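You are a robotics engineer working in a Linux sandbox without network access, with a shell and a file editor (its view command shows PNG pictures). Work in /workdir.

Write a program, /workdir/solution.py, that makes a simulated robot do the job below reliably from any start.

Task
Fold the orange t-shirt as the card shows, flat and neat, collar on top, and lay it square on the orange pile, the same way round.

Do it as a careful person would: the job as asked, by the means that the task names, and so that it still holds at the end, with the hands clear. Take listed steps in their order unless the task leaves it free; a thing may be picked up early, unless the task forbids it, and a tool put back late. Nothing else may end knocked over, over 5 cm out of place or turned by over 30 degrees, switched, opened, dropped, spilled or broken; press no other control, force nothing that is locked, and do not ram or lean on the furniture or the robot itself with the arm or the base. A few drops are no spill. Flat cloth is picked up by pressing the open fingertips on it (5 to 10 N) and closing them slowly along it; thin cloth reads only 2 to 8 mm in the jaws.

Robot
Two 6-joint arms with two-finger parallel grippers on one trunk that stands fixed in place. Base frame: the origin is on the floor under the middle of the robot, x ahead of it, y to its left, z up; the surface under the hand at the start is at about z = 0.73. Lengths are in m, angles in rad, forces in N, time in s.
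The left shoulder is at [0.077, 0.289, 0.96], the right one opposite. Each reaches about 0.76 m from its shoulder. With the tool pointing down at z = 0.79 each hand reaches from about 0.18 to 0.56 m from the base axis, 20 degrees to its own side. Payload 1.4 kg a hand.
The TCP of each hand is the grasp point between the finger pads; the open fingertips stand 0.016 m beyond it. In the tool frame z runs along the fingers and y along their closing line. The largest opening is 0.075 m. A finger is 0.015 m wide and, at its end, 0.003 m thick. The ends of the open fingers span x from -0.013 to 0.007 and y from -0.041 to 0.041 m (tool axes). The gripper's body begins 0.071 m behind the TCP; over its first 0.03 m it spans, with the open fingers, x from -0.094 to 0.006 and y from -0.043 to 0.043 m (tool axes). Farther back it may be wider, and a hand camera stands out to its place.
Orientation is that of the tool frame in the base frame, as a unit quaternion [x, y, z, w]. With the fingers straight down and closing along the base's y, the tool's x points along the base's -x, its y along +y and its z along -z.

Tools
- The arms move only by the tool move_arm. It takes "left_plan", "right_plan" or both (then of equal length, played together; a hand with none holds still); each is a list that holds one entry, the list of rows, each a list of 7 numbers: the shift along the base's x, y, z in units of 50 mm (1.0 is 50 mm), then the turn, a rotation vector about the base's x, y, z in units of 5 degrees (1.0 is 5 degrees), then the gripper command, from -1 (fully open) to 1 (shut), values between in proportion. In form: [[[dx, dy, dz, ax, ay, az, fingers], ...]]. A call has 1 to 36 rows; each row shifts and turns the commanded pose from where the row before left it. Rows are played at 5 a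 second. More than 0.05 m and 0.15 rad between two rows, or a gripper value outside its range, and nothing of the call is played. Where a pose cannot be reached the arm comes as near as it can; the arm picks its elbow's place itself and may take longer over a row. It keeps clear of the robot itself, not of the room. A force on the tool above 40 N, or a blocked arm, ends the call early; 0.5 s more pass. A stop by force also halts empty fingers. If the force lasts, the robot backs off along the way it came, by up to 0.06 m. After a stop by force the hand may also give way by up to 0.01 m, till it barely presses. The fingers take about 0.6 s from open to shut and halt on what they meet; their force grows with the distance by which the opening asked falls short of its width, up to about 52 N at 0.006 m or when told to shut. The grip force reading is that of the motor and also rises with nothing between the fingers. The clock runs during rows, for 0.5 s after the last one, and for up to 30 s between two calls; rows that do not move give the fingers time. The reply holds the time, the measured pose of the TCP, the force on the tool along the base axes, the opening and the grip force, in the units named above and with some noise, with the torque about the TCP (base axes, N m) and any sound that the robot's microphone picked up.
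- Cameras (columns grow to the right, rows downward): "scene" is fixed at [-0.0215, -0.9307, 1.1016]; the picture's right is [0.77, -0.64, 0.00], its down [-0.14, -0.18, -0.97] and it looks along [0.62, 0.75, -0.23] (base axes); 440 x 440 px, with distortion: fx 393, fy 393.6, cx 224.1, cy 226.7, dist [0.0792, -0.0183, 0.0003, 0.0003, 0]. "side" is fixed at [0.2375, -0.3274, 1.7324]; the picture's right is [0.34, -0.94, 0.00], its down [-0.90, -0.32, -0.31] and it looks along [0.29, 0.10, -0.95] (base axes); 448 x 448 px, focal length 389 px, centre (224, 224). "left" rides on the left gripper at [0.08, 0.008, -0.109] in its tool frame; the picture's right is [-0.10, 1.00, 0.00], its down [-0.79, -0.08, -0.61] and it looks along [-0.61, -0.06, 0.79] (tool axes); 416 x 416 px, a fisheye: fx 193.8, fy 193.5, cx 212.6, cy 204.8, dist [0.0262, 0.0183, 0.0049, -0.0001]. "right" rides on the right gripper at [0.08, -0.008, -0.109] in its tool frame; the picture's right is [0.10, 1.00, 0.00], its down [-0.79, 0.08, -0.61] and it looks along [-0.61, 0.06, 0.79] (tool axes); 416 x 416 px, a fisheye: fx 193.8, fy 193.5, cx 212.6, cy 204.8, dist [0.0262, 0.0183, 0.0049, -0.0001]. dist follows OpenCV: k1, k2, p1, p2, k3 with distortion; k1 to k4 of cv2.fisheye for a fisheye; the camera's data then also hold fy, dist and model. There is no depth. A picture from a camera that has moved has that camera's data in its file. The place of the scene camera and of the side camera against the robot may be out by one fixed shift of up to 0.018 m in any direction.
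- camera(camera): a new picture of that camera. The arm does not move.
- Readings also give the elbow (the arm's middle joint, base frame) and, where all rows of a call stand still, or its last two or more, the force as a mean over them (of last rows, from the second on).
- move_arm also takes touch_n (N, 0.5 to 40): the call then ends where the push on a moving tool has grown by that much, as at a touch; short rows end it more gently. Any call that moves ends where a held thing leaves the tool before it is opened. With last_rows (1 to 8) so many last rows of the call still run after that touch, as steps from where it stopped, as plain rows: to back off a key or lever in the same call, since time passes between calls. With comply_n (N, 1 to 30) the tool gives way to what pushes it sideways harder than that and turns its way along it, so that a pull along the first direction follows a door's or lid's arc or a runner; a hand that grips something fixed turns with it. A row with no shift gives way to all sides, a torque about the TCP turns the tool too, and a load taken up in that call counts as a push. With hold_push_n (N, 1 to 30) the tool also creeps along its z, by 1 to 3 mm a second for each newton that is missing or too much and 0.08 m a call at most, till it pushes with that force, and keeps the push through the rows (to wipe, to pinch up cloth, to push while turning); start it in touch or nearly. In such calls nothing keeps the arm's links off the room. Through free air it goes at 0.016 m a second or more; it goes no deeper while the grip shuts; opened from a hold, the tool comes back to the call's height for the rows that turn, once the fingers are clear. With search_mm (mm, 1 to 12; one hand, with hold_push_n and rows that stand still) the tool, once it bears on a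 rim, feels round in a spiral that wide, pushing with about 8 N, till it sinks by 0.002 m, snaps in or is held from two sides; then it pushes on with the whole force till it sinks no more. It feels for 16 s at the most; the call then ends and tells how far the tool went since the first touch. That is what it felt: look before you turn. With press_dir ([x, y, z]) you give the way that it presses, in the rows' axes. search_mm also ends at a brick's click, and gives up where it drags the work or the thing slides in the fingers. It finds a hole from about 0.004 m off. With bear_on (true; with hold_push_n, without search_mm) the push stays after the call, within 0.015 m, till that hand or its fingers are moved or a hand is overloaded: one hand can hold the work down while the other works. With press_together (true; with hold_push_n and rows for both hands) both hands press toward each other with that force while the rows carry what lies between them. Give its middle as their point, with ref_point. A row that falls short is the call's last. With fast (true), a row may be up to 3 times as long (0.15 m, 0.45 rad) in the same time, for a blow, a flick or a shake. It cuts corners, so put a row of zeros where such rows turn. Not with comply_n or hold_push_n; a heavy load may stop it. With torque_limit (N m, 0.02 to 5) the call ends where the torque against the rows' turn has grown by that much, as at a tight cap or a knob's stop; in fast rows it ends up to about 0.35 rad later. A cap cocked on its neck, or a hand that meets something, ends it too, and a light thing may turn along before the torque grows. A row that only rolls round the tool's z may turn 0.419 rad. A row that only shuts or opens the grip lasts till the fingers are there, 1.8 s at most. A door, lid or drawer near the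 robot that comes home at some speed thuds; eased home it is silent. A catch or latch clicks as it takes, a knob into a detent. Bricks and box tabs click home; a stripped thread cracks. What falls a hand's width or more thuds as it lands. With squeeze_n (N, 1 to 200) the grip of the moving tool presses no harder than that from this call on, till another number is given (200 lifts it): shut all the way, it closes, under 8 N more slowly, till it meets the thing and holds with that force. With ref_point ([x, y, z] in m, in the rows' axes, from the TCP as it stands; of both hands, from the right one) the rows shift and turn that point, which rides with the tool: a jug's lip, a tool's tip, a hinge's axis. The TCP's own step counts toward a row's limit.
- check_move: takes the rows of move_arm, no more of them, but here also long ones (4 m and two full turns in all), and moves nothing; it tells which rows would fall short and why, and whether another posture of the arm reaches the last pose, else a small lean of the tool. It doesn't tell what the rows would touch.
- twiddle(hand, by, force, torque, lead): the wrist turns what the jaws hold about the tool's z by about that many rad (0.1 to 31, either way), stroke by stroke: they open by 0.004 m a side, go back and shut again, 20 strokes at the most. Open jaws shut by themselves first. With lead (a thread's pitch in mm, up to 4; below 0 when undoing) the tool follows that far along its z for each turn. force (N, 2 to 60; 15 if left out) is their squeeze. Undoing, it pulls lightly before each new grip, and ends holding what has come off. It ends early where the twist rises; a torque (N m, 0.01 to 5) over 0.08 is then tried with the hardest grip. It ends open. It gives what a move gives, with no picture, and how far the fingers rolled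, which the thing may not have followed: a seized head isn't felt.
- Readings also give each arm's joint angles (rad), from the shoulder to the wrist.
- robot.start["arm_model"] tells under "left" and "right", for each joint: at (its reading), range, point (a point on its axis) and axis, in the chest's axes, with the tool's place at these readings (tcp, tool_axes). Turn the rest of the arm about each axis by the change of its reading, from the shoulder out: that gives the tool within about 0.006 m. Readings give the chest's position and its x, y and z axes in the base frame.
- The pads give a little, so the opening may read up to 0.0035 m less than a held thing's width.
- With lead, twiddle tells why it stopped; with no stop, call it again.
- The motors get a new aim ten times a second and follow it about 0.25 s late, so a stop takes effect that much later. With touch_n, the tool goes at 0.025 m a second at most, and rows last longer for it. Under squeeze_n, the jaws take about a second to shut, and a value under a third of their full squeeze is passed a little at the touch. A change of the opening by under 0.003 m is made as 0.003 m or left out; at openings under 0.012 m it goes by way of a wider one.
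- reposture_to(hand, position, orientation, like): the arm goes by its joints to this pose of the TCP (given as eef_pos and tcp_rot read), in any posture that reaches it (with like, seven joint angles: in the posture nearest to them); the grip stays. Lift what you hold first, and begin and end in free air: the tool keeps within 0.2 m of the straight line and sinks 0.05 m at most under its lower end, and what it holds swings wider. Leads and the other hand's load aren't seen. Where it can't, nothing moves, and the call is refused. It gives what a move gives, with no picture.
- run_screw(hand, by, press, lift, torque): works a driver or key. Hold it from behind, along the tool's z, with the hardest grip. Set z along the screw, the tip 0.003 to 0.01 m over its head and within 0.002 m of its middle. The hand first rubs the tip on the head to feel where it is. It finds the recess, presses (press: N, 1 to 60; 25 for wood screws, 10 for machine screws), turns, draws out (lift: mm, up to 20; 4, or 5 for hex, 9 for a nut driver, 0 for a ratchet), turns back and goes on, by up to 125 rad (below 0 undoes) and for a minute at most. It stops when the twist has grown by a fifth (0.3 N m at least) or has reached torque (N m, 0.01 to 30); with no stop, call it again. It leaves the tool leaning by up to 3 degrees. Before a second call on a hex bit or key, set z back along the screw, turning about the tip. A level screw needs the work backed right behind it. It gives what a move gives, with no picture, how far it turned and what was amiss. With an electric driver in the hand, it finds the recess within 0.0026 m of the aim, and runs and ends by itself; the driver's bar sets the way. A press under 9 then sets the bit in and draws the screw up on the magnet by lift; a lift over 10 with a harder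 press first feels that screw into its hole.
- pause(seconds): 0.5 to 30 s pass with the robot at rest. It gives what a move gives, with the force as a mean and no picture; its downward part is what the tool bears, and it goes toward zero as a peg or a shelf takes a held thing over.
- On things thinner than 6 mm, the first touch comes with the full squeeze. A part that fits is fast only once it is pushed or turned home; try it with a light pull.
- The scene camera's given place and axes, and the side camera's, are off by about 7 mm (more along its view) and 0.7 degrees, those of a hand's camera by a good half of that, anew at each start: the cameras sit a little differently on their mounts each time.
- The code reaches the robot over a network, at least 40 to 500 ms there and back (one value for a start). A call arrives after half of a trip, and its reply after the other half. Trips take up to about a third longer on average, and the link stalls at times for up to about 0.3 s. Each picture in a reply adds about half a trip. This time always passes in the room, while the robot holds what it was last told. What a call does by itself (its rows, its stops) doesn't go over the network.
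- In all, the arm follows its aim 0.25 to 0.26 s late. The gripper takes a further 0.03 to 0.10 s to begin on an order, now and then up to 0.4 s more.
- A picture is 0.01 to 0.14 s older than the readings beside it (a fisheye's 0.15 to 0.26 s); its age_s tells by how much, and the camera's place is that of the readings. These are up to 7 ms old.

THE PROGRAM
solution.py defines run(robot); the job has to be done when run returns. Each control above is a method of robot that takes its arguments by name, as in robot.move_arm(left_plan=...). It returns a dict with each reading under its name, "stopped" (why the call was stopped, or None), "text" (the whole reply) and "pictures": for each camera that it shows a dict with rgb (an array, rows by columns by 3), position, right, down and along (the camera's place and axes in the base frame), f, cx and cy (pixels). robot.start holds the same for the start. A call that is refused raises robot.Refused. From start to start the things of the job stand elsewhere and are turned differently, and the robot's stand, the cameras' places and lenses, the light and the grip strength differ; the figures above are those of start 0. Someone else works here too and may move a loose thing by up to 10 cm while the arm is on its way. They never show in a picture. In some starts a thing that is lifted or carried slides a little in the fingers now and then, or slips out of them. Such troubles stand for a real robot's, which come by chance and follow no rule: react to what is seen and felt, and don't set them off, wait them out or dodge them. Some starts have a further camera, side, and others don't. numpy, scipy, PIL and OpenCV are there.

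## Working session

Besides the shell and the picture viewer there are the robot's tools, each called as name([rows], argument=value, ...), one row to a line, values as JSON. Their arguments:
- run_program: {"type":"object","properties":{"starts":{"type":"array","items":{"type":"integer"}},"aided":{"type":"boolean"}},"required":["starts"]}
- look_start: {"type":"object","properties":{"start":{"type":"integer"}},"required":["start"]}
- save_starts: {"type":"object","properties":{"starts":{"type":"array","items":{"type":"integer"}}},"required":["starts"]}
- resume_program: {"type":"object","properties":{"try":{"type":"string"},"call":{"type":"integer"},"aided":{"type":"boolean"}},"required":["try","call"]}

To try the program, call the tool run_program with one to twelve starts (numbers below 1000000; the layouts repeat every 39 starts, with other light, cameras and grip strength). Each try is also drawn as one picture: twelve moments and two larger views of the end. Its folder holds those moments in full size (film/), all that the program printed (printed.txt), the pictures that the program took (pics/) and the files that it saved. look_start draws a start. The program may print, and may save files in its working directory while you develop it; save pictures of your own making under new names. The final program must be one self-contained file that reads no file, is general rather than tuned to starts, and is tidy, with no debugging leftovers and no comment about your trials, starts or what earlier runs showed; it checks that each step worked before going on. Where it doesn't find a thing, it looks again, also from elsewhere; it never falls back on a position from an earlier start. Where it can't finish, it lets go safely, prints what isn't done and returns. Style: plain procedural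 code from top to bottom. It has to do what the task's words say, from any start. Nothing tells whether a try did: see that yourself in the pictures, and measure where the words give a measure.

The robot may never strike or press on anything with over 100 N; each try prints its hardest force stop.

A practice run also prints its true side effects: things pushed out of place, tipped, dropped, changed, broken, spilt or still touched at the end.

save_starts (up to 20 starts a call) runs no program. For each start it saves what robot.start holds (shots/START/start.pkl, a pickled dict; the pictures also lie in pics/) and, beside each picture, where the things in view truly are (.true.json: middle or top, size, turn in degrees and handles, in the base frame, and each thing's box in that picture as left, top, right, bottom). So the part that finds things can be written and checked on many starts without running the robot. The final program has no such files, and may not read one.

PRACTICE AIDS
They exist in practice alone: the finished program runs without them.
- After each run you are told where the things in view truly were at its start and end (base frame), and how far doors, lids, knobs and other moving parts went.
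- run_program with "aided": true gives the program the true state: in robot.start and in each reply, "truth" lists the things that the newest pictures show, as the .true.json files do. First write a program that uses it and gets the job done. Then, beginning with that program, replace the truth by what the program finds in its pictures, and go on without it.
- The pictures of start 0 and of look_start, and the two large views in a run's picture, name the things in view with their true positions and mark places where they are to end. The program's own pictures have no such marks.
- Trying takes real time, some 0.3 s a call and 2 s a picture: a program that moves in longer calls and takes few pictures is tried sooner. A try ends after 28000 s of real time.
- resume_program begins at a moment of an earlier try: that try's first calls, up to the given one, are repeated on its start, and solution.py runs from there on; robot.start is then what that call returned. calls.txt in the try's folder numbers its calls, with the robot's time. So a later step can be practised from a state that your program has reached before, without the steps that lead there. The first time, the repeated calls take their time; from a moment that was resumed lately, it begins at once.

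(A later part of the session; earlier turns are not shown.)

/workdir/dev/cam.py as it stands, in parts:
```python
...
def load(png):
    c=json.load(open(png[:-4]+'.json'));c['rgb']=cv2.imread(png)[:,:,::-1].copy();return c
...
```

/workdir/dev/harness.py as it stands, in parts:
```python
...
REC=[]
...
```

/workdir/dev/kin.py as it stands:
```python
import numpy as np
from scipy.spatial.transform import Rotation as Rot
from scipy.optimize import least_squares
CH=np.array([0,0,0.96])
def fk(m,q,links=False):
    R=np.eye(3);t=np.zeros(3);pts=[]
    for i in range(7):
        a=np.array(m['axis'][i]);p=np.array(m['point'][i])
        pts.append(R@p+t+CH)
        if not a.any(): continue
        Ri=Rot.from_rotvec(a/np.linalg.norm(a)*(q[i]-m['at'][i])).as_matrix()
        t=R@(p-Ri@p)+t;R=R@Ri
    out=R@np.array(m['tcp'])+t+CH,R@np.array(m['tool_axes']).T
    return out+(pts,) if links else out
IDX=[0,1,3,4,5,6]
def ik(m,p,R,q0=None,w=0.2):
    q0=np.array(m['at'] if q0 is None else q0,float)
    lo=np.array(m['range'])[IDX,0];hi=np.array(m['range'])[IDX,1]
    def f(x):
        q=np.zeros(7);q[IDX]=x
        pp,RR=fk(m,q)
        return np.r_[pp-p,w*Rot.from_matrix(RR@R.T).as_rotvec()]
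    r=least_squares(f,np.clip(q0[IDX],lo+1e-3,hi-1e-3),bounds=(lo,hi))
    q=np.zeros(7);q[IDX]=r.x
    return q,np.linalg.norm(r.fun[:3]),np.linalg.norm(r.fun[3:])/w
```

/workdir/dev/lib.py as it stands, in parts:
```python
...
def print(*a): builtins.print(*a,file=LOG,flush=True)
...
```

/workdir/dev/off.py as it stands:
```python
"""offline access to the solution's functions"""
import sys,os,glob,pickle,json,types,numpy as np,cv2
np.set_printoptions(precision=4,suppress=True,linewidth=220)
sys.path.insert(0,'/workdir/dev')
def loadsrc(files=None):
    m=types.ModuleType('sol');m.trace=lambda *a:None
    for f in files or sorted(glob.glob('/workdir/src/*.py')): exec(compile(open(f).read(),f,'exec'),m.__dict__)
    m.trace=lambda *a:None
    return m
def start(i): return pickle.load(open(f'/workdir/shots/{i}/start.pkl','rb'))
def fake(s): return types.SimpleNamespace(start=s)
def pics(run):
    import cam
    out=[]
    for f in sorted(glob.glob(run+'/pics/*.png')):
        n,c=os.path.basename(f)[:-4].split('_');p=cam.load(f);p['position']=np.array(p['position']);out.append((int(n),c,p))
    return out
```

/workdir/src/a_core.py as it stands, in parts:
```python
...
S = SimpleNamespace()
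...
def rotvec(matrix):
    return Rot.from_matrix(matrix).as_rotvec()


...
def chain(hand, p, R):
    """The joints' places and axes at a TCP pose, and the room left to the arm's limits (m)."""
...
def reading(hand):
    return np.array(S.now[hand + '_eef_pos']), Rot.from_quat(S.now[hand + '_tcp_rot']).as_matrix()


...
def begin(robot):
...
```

View /tmp/s.png

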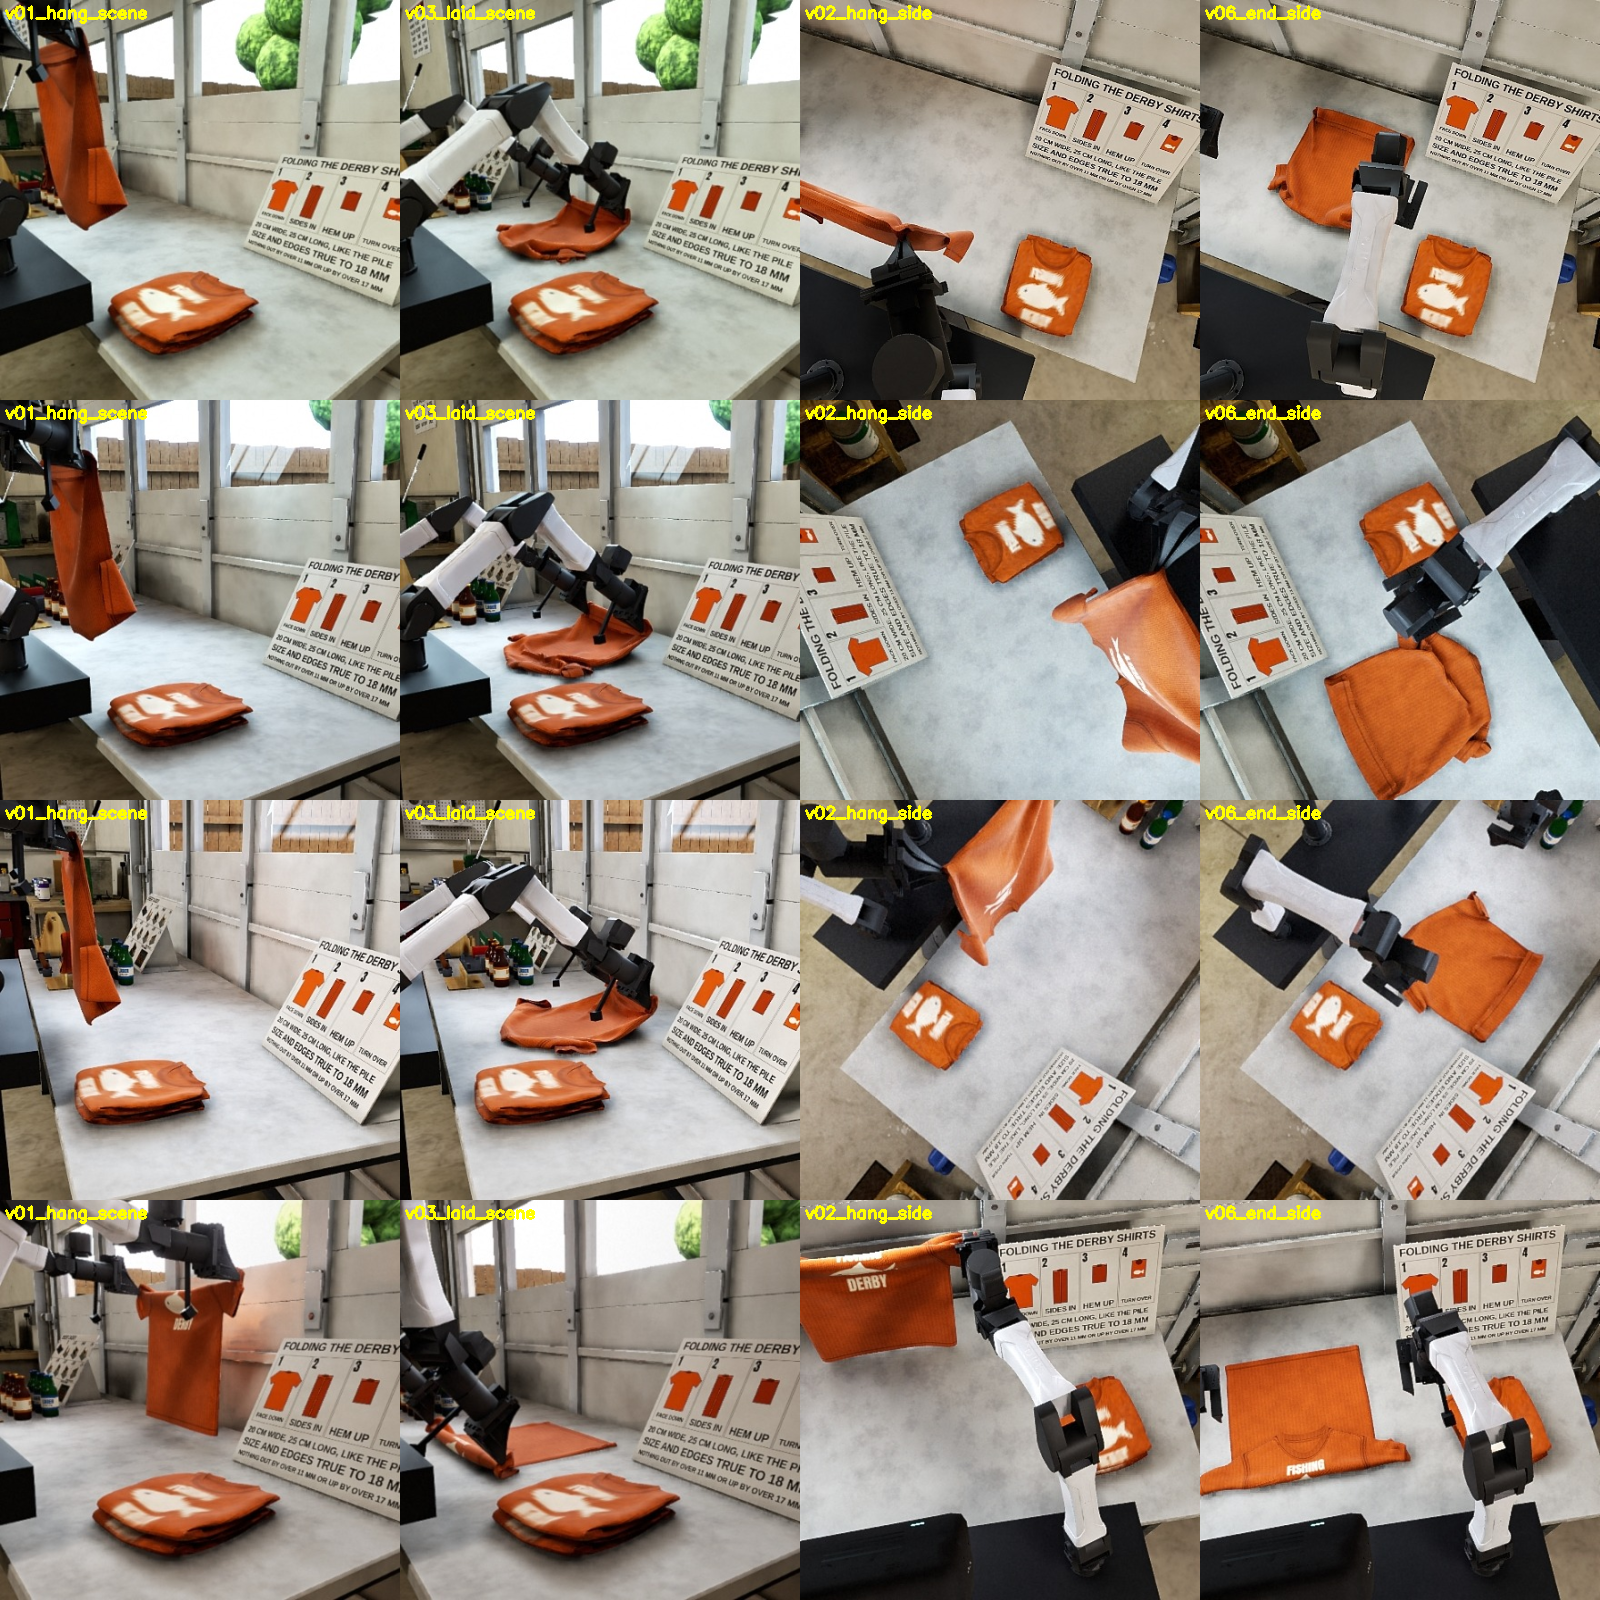

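```bash
cd /workdir/dev; cat > sysid.py <<'E'
from off import *
import kin
np.set_printoptions(precision=3,suppress=True,linewidth=220)
m=loadsrc()
for st in (16,4):
  s=start(st);m.begin(fake(s));REC=pickle.load(open(f'/workdir/runs/008_start{st}/rec.pkl','rb'))
  for h in m.HANDS:
    D=[];T=[];Q=[]
    for aim,r in REC:
        m.S.now=r;p,R=m.reading(h);pts,ax,_=m.chain(h,p,R);J=np.hstack([np.cross(ax,p-pts),ax]).T
        d=np.linalg.solve(J,np.r_[aim[h][0]-p,m.rotvec(aim[h][1]@R.T)]);tau=-J.T@np.r_[r[h+'_force'],r[h+'_moment']]
        D.append(d);T.append(tau);Q.append(np.array(r[h+'_joint angles'])[kin.IDX])
    D,T,Q=np.array(D),np.array(T),np.array(Q)
    print(st,h,'K',[round(np.polyfit(D[:50,j],T[:50,j],1)[0],1) for j in range(6)],'tau0',np.array([np.polyfit(D[:50,j],T[:50,j],1)[1] for j in range(6)]),'corr',np.array([np.corrcoef(D[:50,j],T[:50,j])[0,1] for j in range(6)]))
    print('   dq 10/90 pct deg',np.degrees(np.percentile(D[:50],10,0)),np.degrees(np.percentile(D[:50],90,0)))
    if h=='left' and st==16:
        for k in list(range(0,6))+list(range(10,36)): print(k,'%.1f'%REC[k][1]['time'],np.degrees(Q[k]-Q[k-1]).round(1),'dq',np.degrees(D[k]).round(1),'tau',T[k].round(2),'reach' in REC[k][1]['text'])
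    if h=='left' and st==4:
        for k in range(50,len(REC)): print(k,np.round(REC[k][1]['left_eef_pos'],4),'dq',np.degrees(D[k]).round(1),'tau',T[k].round(2),REC[k][1]['left_force'])
E
python3 sysid.py
```

```text
16 left K [np.float64(14.5), np.float64(-17.8), np.float64(83.0), np.float64(-0.1), np.float64(4.2), np.float64(2.3)] tau0 [ 0.04  -0.12  -0.146 -0.149  0.004 -0.006] corr [ 0.252 -0.532  0.904 -0.001  0.377  0.377]
   dq 10/90 pct deg [-0.554 -1.312 -1.106 -1.218 -0.942 -0.959] [0.243 1.237 0.918 1.072 0.693 0.835]
0 1.4 [ 26.4 -42.8  16.9  57.5   5.6  27.1] dq [ 0.5  0.9 -1.  -1.4 -0.5  2.4] tau [-0.05 -0.41 -1.4  -1.06 -0.07 -0.04] False
1 2.8 [-0.4  0.1 -0.2 -0.3  0.2 -1.6] dq [ 0.2  0.9 -0.8 -1.1 -0.3  0.7] tau [-0.09 -0.73 -1.88 -1.26 -0.01 -0.01] False
2 4.1 [0. 0. 0. 0. 0. 0.] dq [ 0.2  0.8 -0.7 -1.1 -0.3  0.7] tau [-0.07 -0.59 -1.45 -0.96  0.01 -0.04] False
3 5.5 [0. 0. 0. 0. 0. 0.] dq [ 0.1  0.8 -0.7 -1.1 -0.4  0.7] tau [-0.1  -0.43 -1.28 -0.91  0.04 -0.08] False
4 6.9 [ 0.5  0.1 -2.9  0.5  1.4  0.9] dq [-0.4  0.2 -0.9  0.2 -0.8 -0.7] tau [-0.3  -0.64 -1.21 -0.65  0.13 -0.16] False
5 8.6 [-8.5  0.   5.5 -9.5 -6.4 -7.6] dq [ 0.1  0.9  0.8 -1.1  0.9  0.7] tau [-0.14  0.43  0.07 -0.3   0.05  0.06] False
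10 17.8 [ -3.6  30.8 -12.7 -41.9   6.  -21. ] dq [ 0.3  1.4 -1.7 -2.1 -0.8  1.8] tau [-0.04 -1.44 -2.22 -1.47 -0.06 -0.02] False
11 19.1 [ 0.   0.2 -0.7 -1.1  0.3 -1. ] dq [ 0.3  1.2 -0.9 -1.2 -0.4  0.9] tau [-0.13 -0.96 -2.02 -1.5   0.02 -0.02] False
12 20.5 [ 0.   0.  -0.1  0.   0.   0. ] dq [ 0.3  1.3 -1.  -1.  -0.4  0.8] tau [ 0.21 -0.86 -2.13 -1.63 -0.09  0.  ] False
13 21.8 [0. 0. 0. 0. 0. 0.] dq [ 0.3  1.2 -0.9 -1.1 -0.4  0.8] tau [ 0.2  -0.65 -1.91 -1.51 -0.06  0.05] False
14 23.5 [ 4.7 -1.2  2.9 -1.4 13.1  4.1] dq [-0.1 -1.7  1.3 -1.3 -1.1 -0.7] tau [ 0.63  0.73  1.87  1.32 -0.27 -0.01] False
15 25.2 [ -9.   19.3 -41.   25.6 -12.5   1. ] dq [-0.3  1.7 -1.   1.5  0.7 -0.5] tau [-0.47 -1.   -2.09 -2.25  0.23 -0.16] False
16 26.9 [ -2.6  -7.6  22.  -18.   -5.8  -5.3] dq [ 0.  -2.6  1.6 -2.1  0.7  0.7] tau [ 0.95  1.03  2.46  2.12 -0.29  0.14] False
17 28.6 [  8.4 -19.6  33.1 -18.6   7.8  -3.9] dq [-0.1 -1.2  1.4 -1.1 -1.2  0.6] tau [ 0.54  0.45  1.68  1.17 -0.3   0.1 ] False
18 30.2 [  0.3   8.3 -26.   21.4  -3.4   5.1] dq [-0.5  1.4 -1.5  1.2  0.3 -0.9] tau [-0.42 -0.97 -2.24 -1.81  0.19 -0.12] False
19 31.9 [-10.5   5.5  -2.2  -4.9  -8.8  -0.5] dq [-0.4  0.4  0.3 -1.8  0.6 -0.3] tau [ 0.06 -1.13 -2.16 -1.71  0.04 -0.03] False
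20 33.9 [  4.3 -26.4  11.    0.6  10.6   6.6] dq [-0.6 -1.   0.8  1.3 -1.  -0.9] tau [-0.07  0.48  1.35  1.08 -0.02  0.  ] False
21 35.2 [0.  0.  0.1 0.1 0.3 0.2] dq [-0.5 -1.   0.8  1.  -0.8 -0.7] tau [-0.2   0.57  1.63  1.32  0.04 -0.08] False
22 36.8 [0.  0.  0.  0.1 0.  0. ] dq [-0.6 -0.9  0.7  1.1 -0.9 -0.8] tau [ 0.25  0.34  1.38  1.18 -0.13  0.05] False
23 38.2 [0.1 0.  0.1 0.  0.  0. ] dq [-0.6 -0.9  0.6  1.1 -0.9 -0.8] tau [ 0.06  0.55  1.41  1.13 -0.07  0.01] False
24 39.9 [  0.4   5.2 -17.3   8.1   0.4   6.7] dq [-0.4  0.7 -0.1  0.9 -0.7 -0.7] tau [-0.4  -0.38 -0.52 -0.37  0.1  -0.08] False
25 41.6 [ -9.4 -10.   24.5 -11.8 -11.5 -12.4] dq [-0.2 -1.4  0.9 -1.   0.6  0.9] tau [ 0.09  0.14  1.5   1.29 -0.02  0.11] False
26 43.4 [13.3 -2.3  1.5  2.8 24.1  8.4] dq [-0.2 -0.9 -0.3  1.2 -1.2 -0.9] tau [-0.01 -0.75 -0.19  0.2  -0.14  0.  ] False
27 45.1 [ -9.1   1.3   0.2  -1.2 -14.1  -0.2] dq [-0.   1.1 -1.5  0.7  0.8 -0.6] tau [-0.95 -0.54 -1.73 -1.32  0.39 -0.18] False
28 46.7 [ 5.4  6.4 -3.9 -0.7  0.2  5.9] dq [-0.2  0.7 -1.   0.3 -0.6 -0.8] tau [ 0.11 -1.44 -2.4  -1.54 -0.06 -0.13] False
29 48.4 [ 2.3 -2.  -4.   1.9  2.2  0. ] dq [-0.4 -1.3 -0.7  0.7 -1.   0.4] tau [ 0.16 -1.06 -1.08 -0.5  -0.13  0.06] False
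30 51.2 [ -4.4   4.   23.8   9.5 -10.5  40. ] dq [ 0.1  1.   0.5  0.2  0.5 -1.3] tau [ 0.14  0.76  0.7   0.18 -0.06 -0.03] False
31 52.6 [ 0.   0.   0.   0.  -0.1  0.3] dq [ 0.   0.9  0.6  0.   0.5 -0.8] tau [ 0.12  0.41  0.23 -0.04 -0.04 -0.05] False
32 54.0 [0. 0. 0. 0. 0. 0.] dq [ 0.   0.9  0.6  0.1  0.5 -0.8] tau [-0.    0.66  0.55  0.12 -0.03 -0.02] False
33 55.4 [0. 0. 0. 0. 0. 0.] dq [ 0.   0.9  0.5  0.1  0.5 -0.8] tau [ 0.48  0.28 -0.05 -0.22 -0.17 -0.07] False
34 57.0 [ 0.8 -8.3 17.3 -6.6  0.2  2.1] dq [-0.7 -1.1  0.9 -0.7 -0.2 -1.1] tau [-0.47  0.2   1.09  0.77  0.25  0.09] False
35 58.9 [  1.5  15.3 -35.5  24.    1.8   5.8] dq [-0.5  1.2 -1.1  0.6 -0.7 -0.9] tau [ 0.34 -0.64 -1.87 -1.42 -0.09 -0.28] False
16 right K [np.float64(30.1), np.float64(-18.0), np.float64(57.9), np.float64(-29.1), np.float64(0.9), np.float64(1.4)] tau0 [ 0.029 -0.044 -0.195 -0.253  0.027 -0.01 ] corr [ 0.495 -0.47   0.842 -0.425  0.101  0.213]
   dq 10/90 pct deg [-0.391 -1.153 -1.248 -1.08  -0.779 -0.832] [0.231 1.076 1.155 0.86  0.925 0.656]
4 left K [np.float64(22.5), np.float64(-19.9), np.float64(72.7), np.float64(0.5), np.float64(-0.6), np.float64(3.1)] tau0 [ 0.036 -0.09   0.05  -0.045 -0.005 -0.002] corr [ 0.608 -0.497  0.83   0.009 -0.062  0.47 ]
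   dq 10/90 pct deg [-0.667 -1.243 -1.31  -0.987 -0.913 -0.996] [0.461 0.931 0.807 1.381 0.762 0.786]
50 [0.305 0.361 0.764] dq [ 0.1  0.8  0.  -0.2  0.7  0.7] tau [ 0.01  0.24 -0.08 -0.22  0.01  0.08] [-0.5, -0.4, 1.6]
51 [0.306 0.362 0.758] dq [ 0.   0.8  0.3 -0.3  0.7  0.5] tau [-0.16  0.22 -0.14 -0.29  0.1   0.06] [-0.7, 0.2, 1.8]
52 [0.307 0.362 0.752] dq [ 0.   0.7  0.4 -0.3  0.7  0.5] tau [ 0.22  0.51  0.42  0.01 -0.13  0.09] [0.8, -0.9, 1.9]
53 [0.308 0.362 0.747] dq [ 0.   0.9  0.6 -0.6  0.7  0.5] tau [ 0.2   0.5   0.21 -0.14 -0.07  0.08] [0.2, -0.9, 2.3]
54 [0.307 0.362 0.746] dq [ 0.   1.8  0.6 -1.6  0.7  0.5] tau [ 0.1   1.6   0.5  -0.53 -0.14  0.08] [-0.4, -0.7, 7.7]
55 [0.308 0.362 0.745] dq [ 0.1  2.8  0.9 -3.   0.7  0.5] tau [-0.43  2.99  0.28 -1.41  0.26 -0.01] [-3.3, 0.8, 15.7]
56 [0.308 0.363 0.745] dq [ 0.   3.6  1.5 -4.7  0.6  0.3] tau [ 0.31  4.54  1.45 -1.27  0.16  0.14] [-1.4, -1.9, 20.8]
57 [0.308 0.363 0.745] dq [-0.1  4.4  2.  -6.4  0.7  0.4] tau [ 0.47  5.89  2.31 -1.31  0.29  0.16] [-0.5, -2.3, 25.8]
58 [0.303 0.361 0.83 ] dq [-0.  -1.  -0.5  1.4  0.5  0.3] tau [-0.06 -0.22 -0.1   0.13  0.07  0.01] [0.1, 0.2, -1.2]
59 [0.505 0.42  0.77 ] dq [ 0.5  0.5  1.3 -1.   0.8  0.5] tau [ 0.14  0.41  0.35  0.1  -0.04  0.1 ] [0.8, -0.3, 0.8]
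60 [0.507 0.42  0.766] dq [ 0.4  0.9  1.2 -0.9  0.8  0.5] tau [ 0.15  1.19  0.77  0.13 -0.02  0.08] [0.8, -0.3, 2.5]
61 [0.506 0.42  0.759] dq [ 0.4  0.7  1.2 -1.   0.8  0.4] tau [ 0.16  0.54  0.23 -0.08 -0.04  0.1 ] [0.1, -0.5, 1.4]
62 [0.507 0.42  0.754] dq [ 0.4  1.1  0.9 -0.8  0.8  0.3] tau [ 0.47  0.97  0.59  0.07 -0.14  0.1 ] [0.7, -1.0, 2.1]
63 [0.506 0.42  0.748] dq [ 0.4  1.1  0.8 -0.8  0.9  0.3] tau [ 0.26  1.13  0.82  0.2  -0.09  0.04] [1.2, -0.3, 2.2]
64 [0.507 0.421 0.747] dq [ 0.4  1.7  0.9 -1.3  0.8  0.3] tau [ 0.29  1.89  0.91 -0.08 -0.16  0.08] [0.1, -0.7, 4.5]
65 [0.507 0.421 0.747] dq [ 0.3  2.3  1.2 -2.1  0.7  0.3] tau [ 0.16  2.64  0.87 -0.48 -0.1   0.11] [-1.5, -0.9, 7.0]
66 [0.507 0.421 0.746] dq [ 0.3  3.   1.3 -2.9  0.7  0.4] tau [ 0.29  3.41  0.84 -0.9  -0.09  0.04] [-3.0, -1.4, 9.6]
67 [0.5   0.418 0.829] dq [ 0.4 -0.3 -1.   1.4  0.5  0.3] tau [-0.19 -0.72 -0.49 -0.04  0.06 -0.03] [-0.6, 0.3, -1.7]
68 [0.654 0.331 0.774] dq [-0.2  1.4  0.4 -1.3 -0.5 -0.8] tau [-0.3   0.7   0.38  0.11  0.06 -0.07] [-0.2, 0.6, 1.3]
69 [0.655 0.331 0.769] dq [-0.1  1.6  0.5 -1.2 -0.4 -0.7] tau [-0.46  0.41  0.12 -0.05  0.14 -0.08] [-0.5, 0.8, 1.0]
70 [0.655 0.331 0.762] dq [-0.1  1.5  0.6 -1.5 -0.3 -0.7] tau [-0.42  0.7   0.34  0.06  0.1  -0.09] [-0.3, 0.8, 1.4]
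71 [0.656 0.331 0.756] dq [-0.1  1.5  0.6 -1.3 -0.4 -0.8] tau [-0.02  0.42  0.19  0.01 -0.02 -0.04] [-0.2, 0.1, 0.9]
72 [0.655 0.331 0.749] dq [-0.1  1.5  0.5 -1.4 -0.4 -0.8] tau [ 0.14  0.38 -0.04 -0.17 -0.07 -0.02] [-1.1, -0.2, 1.2]
73 [0.656 0.331 0.747] dq [-0.1  2.   0.4 -1.7 -0.4 -0.7] tau [ 0.1   2.08  0.54 -0.13 -0.03 -0.02] [-3.2, -0.3, 4.9]
74 [0.656 0.331 0.747] dq [-0.1  2.7  0.4 -2.4 -0.3 -0.7] tau [ 0.24  2.44  0.11 -0.58 -0.01 -0.05] [-6.2, -0.7, 6.7]
75 [0.656 0.331 0.746] dq [-0.1  3.4  0.4 -3.1 -0.4 -0.7] tau [-0.12  3.17 -0.21 -1.02  0.13 -0.05] [-9.8, -0.4, 9.3]
76 [0.653 0.332 0.825] dq [-0.2 -0.9 -0.6  1.8 -0.3 -0.6] tau [ 0.47 -0.85 -0.78 -0.36 -0.13 -0.01] [-1.3, -0.8, -1.3]
4 right K [np.float64(23.8), np.float64(-15.0), np.float64(24.0), np.float64(-17.5), np.float64(-3.3), np.float64(1.7)] tau0 [ 0.02  -0.131 -0.217 -0.176  0.013 -0.011] corr [ 0.497 -0.54   0.544 -0.344 -0.38   0.28 ]
   dq 10/90 pct deg [-0.515 -1.527 -1.194 -1.682 -0.916 -0.754] [0.521 1.174 1.677 0.627 0.992 0.944]
```

```bash
cd /workdir; ls; ls dev src runs; wc -l src/*.py dev/*.py
```

```text
dev
pics
runs
shots
solution.py
src
start0
dev:
build.sh
cam.py
dbg.py
e1.py
e2.py
e3.py
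e_cal.py
fitcam.py
fitjoint.py
fitjoint2.py
harness.py
kin.py
lib.py
off.py
sheet.py
sysid.py
t_cal.py
t_cal2.py
tips.py

runs:
002_start0
004_start14
004_start16
004_start5
005_start4
005_start43
006_start121
006_start160
006_start4
006_start43
006_start82
007_start0
007_start12
007_start14
007_start15
007_start16
007_start39
007_start4
007_start47
007_start55
007_start6
007_start8
007_start9
008_start0
008_start12
008_start16
008_start39
008_start4
008_start47
008_start78
008_start8
008_start86
008_start9

src:
a_core.py
b_hands.py
  418 src/a_core.py
   36 src/b_hands.py
   36 dev/cam.py
   16 dev/dbg.py
   41 dev/e1.py
   55 dev/e2.py
   61 dev/e3.py
   14 dev/e_cal.py
   41 dev/fitcam.py
   41 dev/fitjoint.py
   60 dev/fitjoint2.py
   45 dev/harness.py
   25 dev/kin.py
   60 dev/lib.py
   17 dev/off.py
   11 dev/sheet.py
   19 dev/sysid.py
   17 dev/t_cal.py
    9 dev/t_cal2.py
   22 dev/tips.py
 1044 total
```

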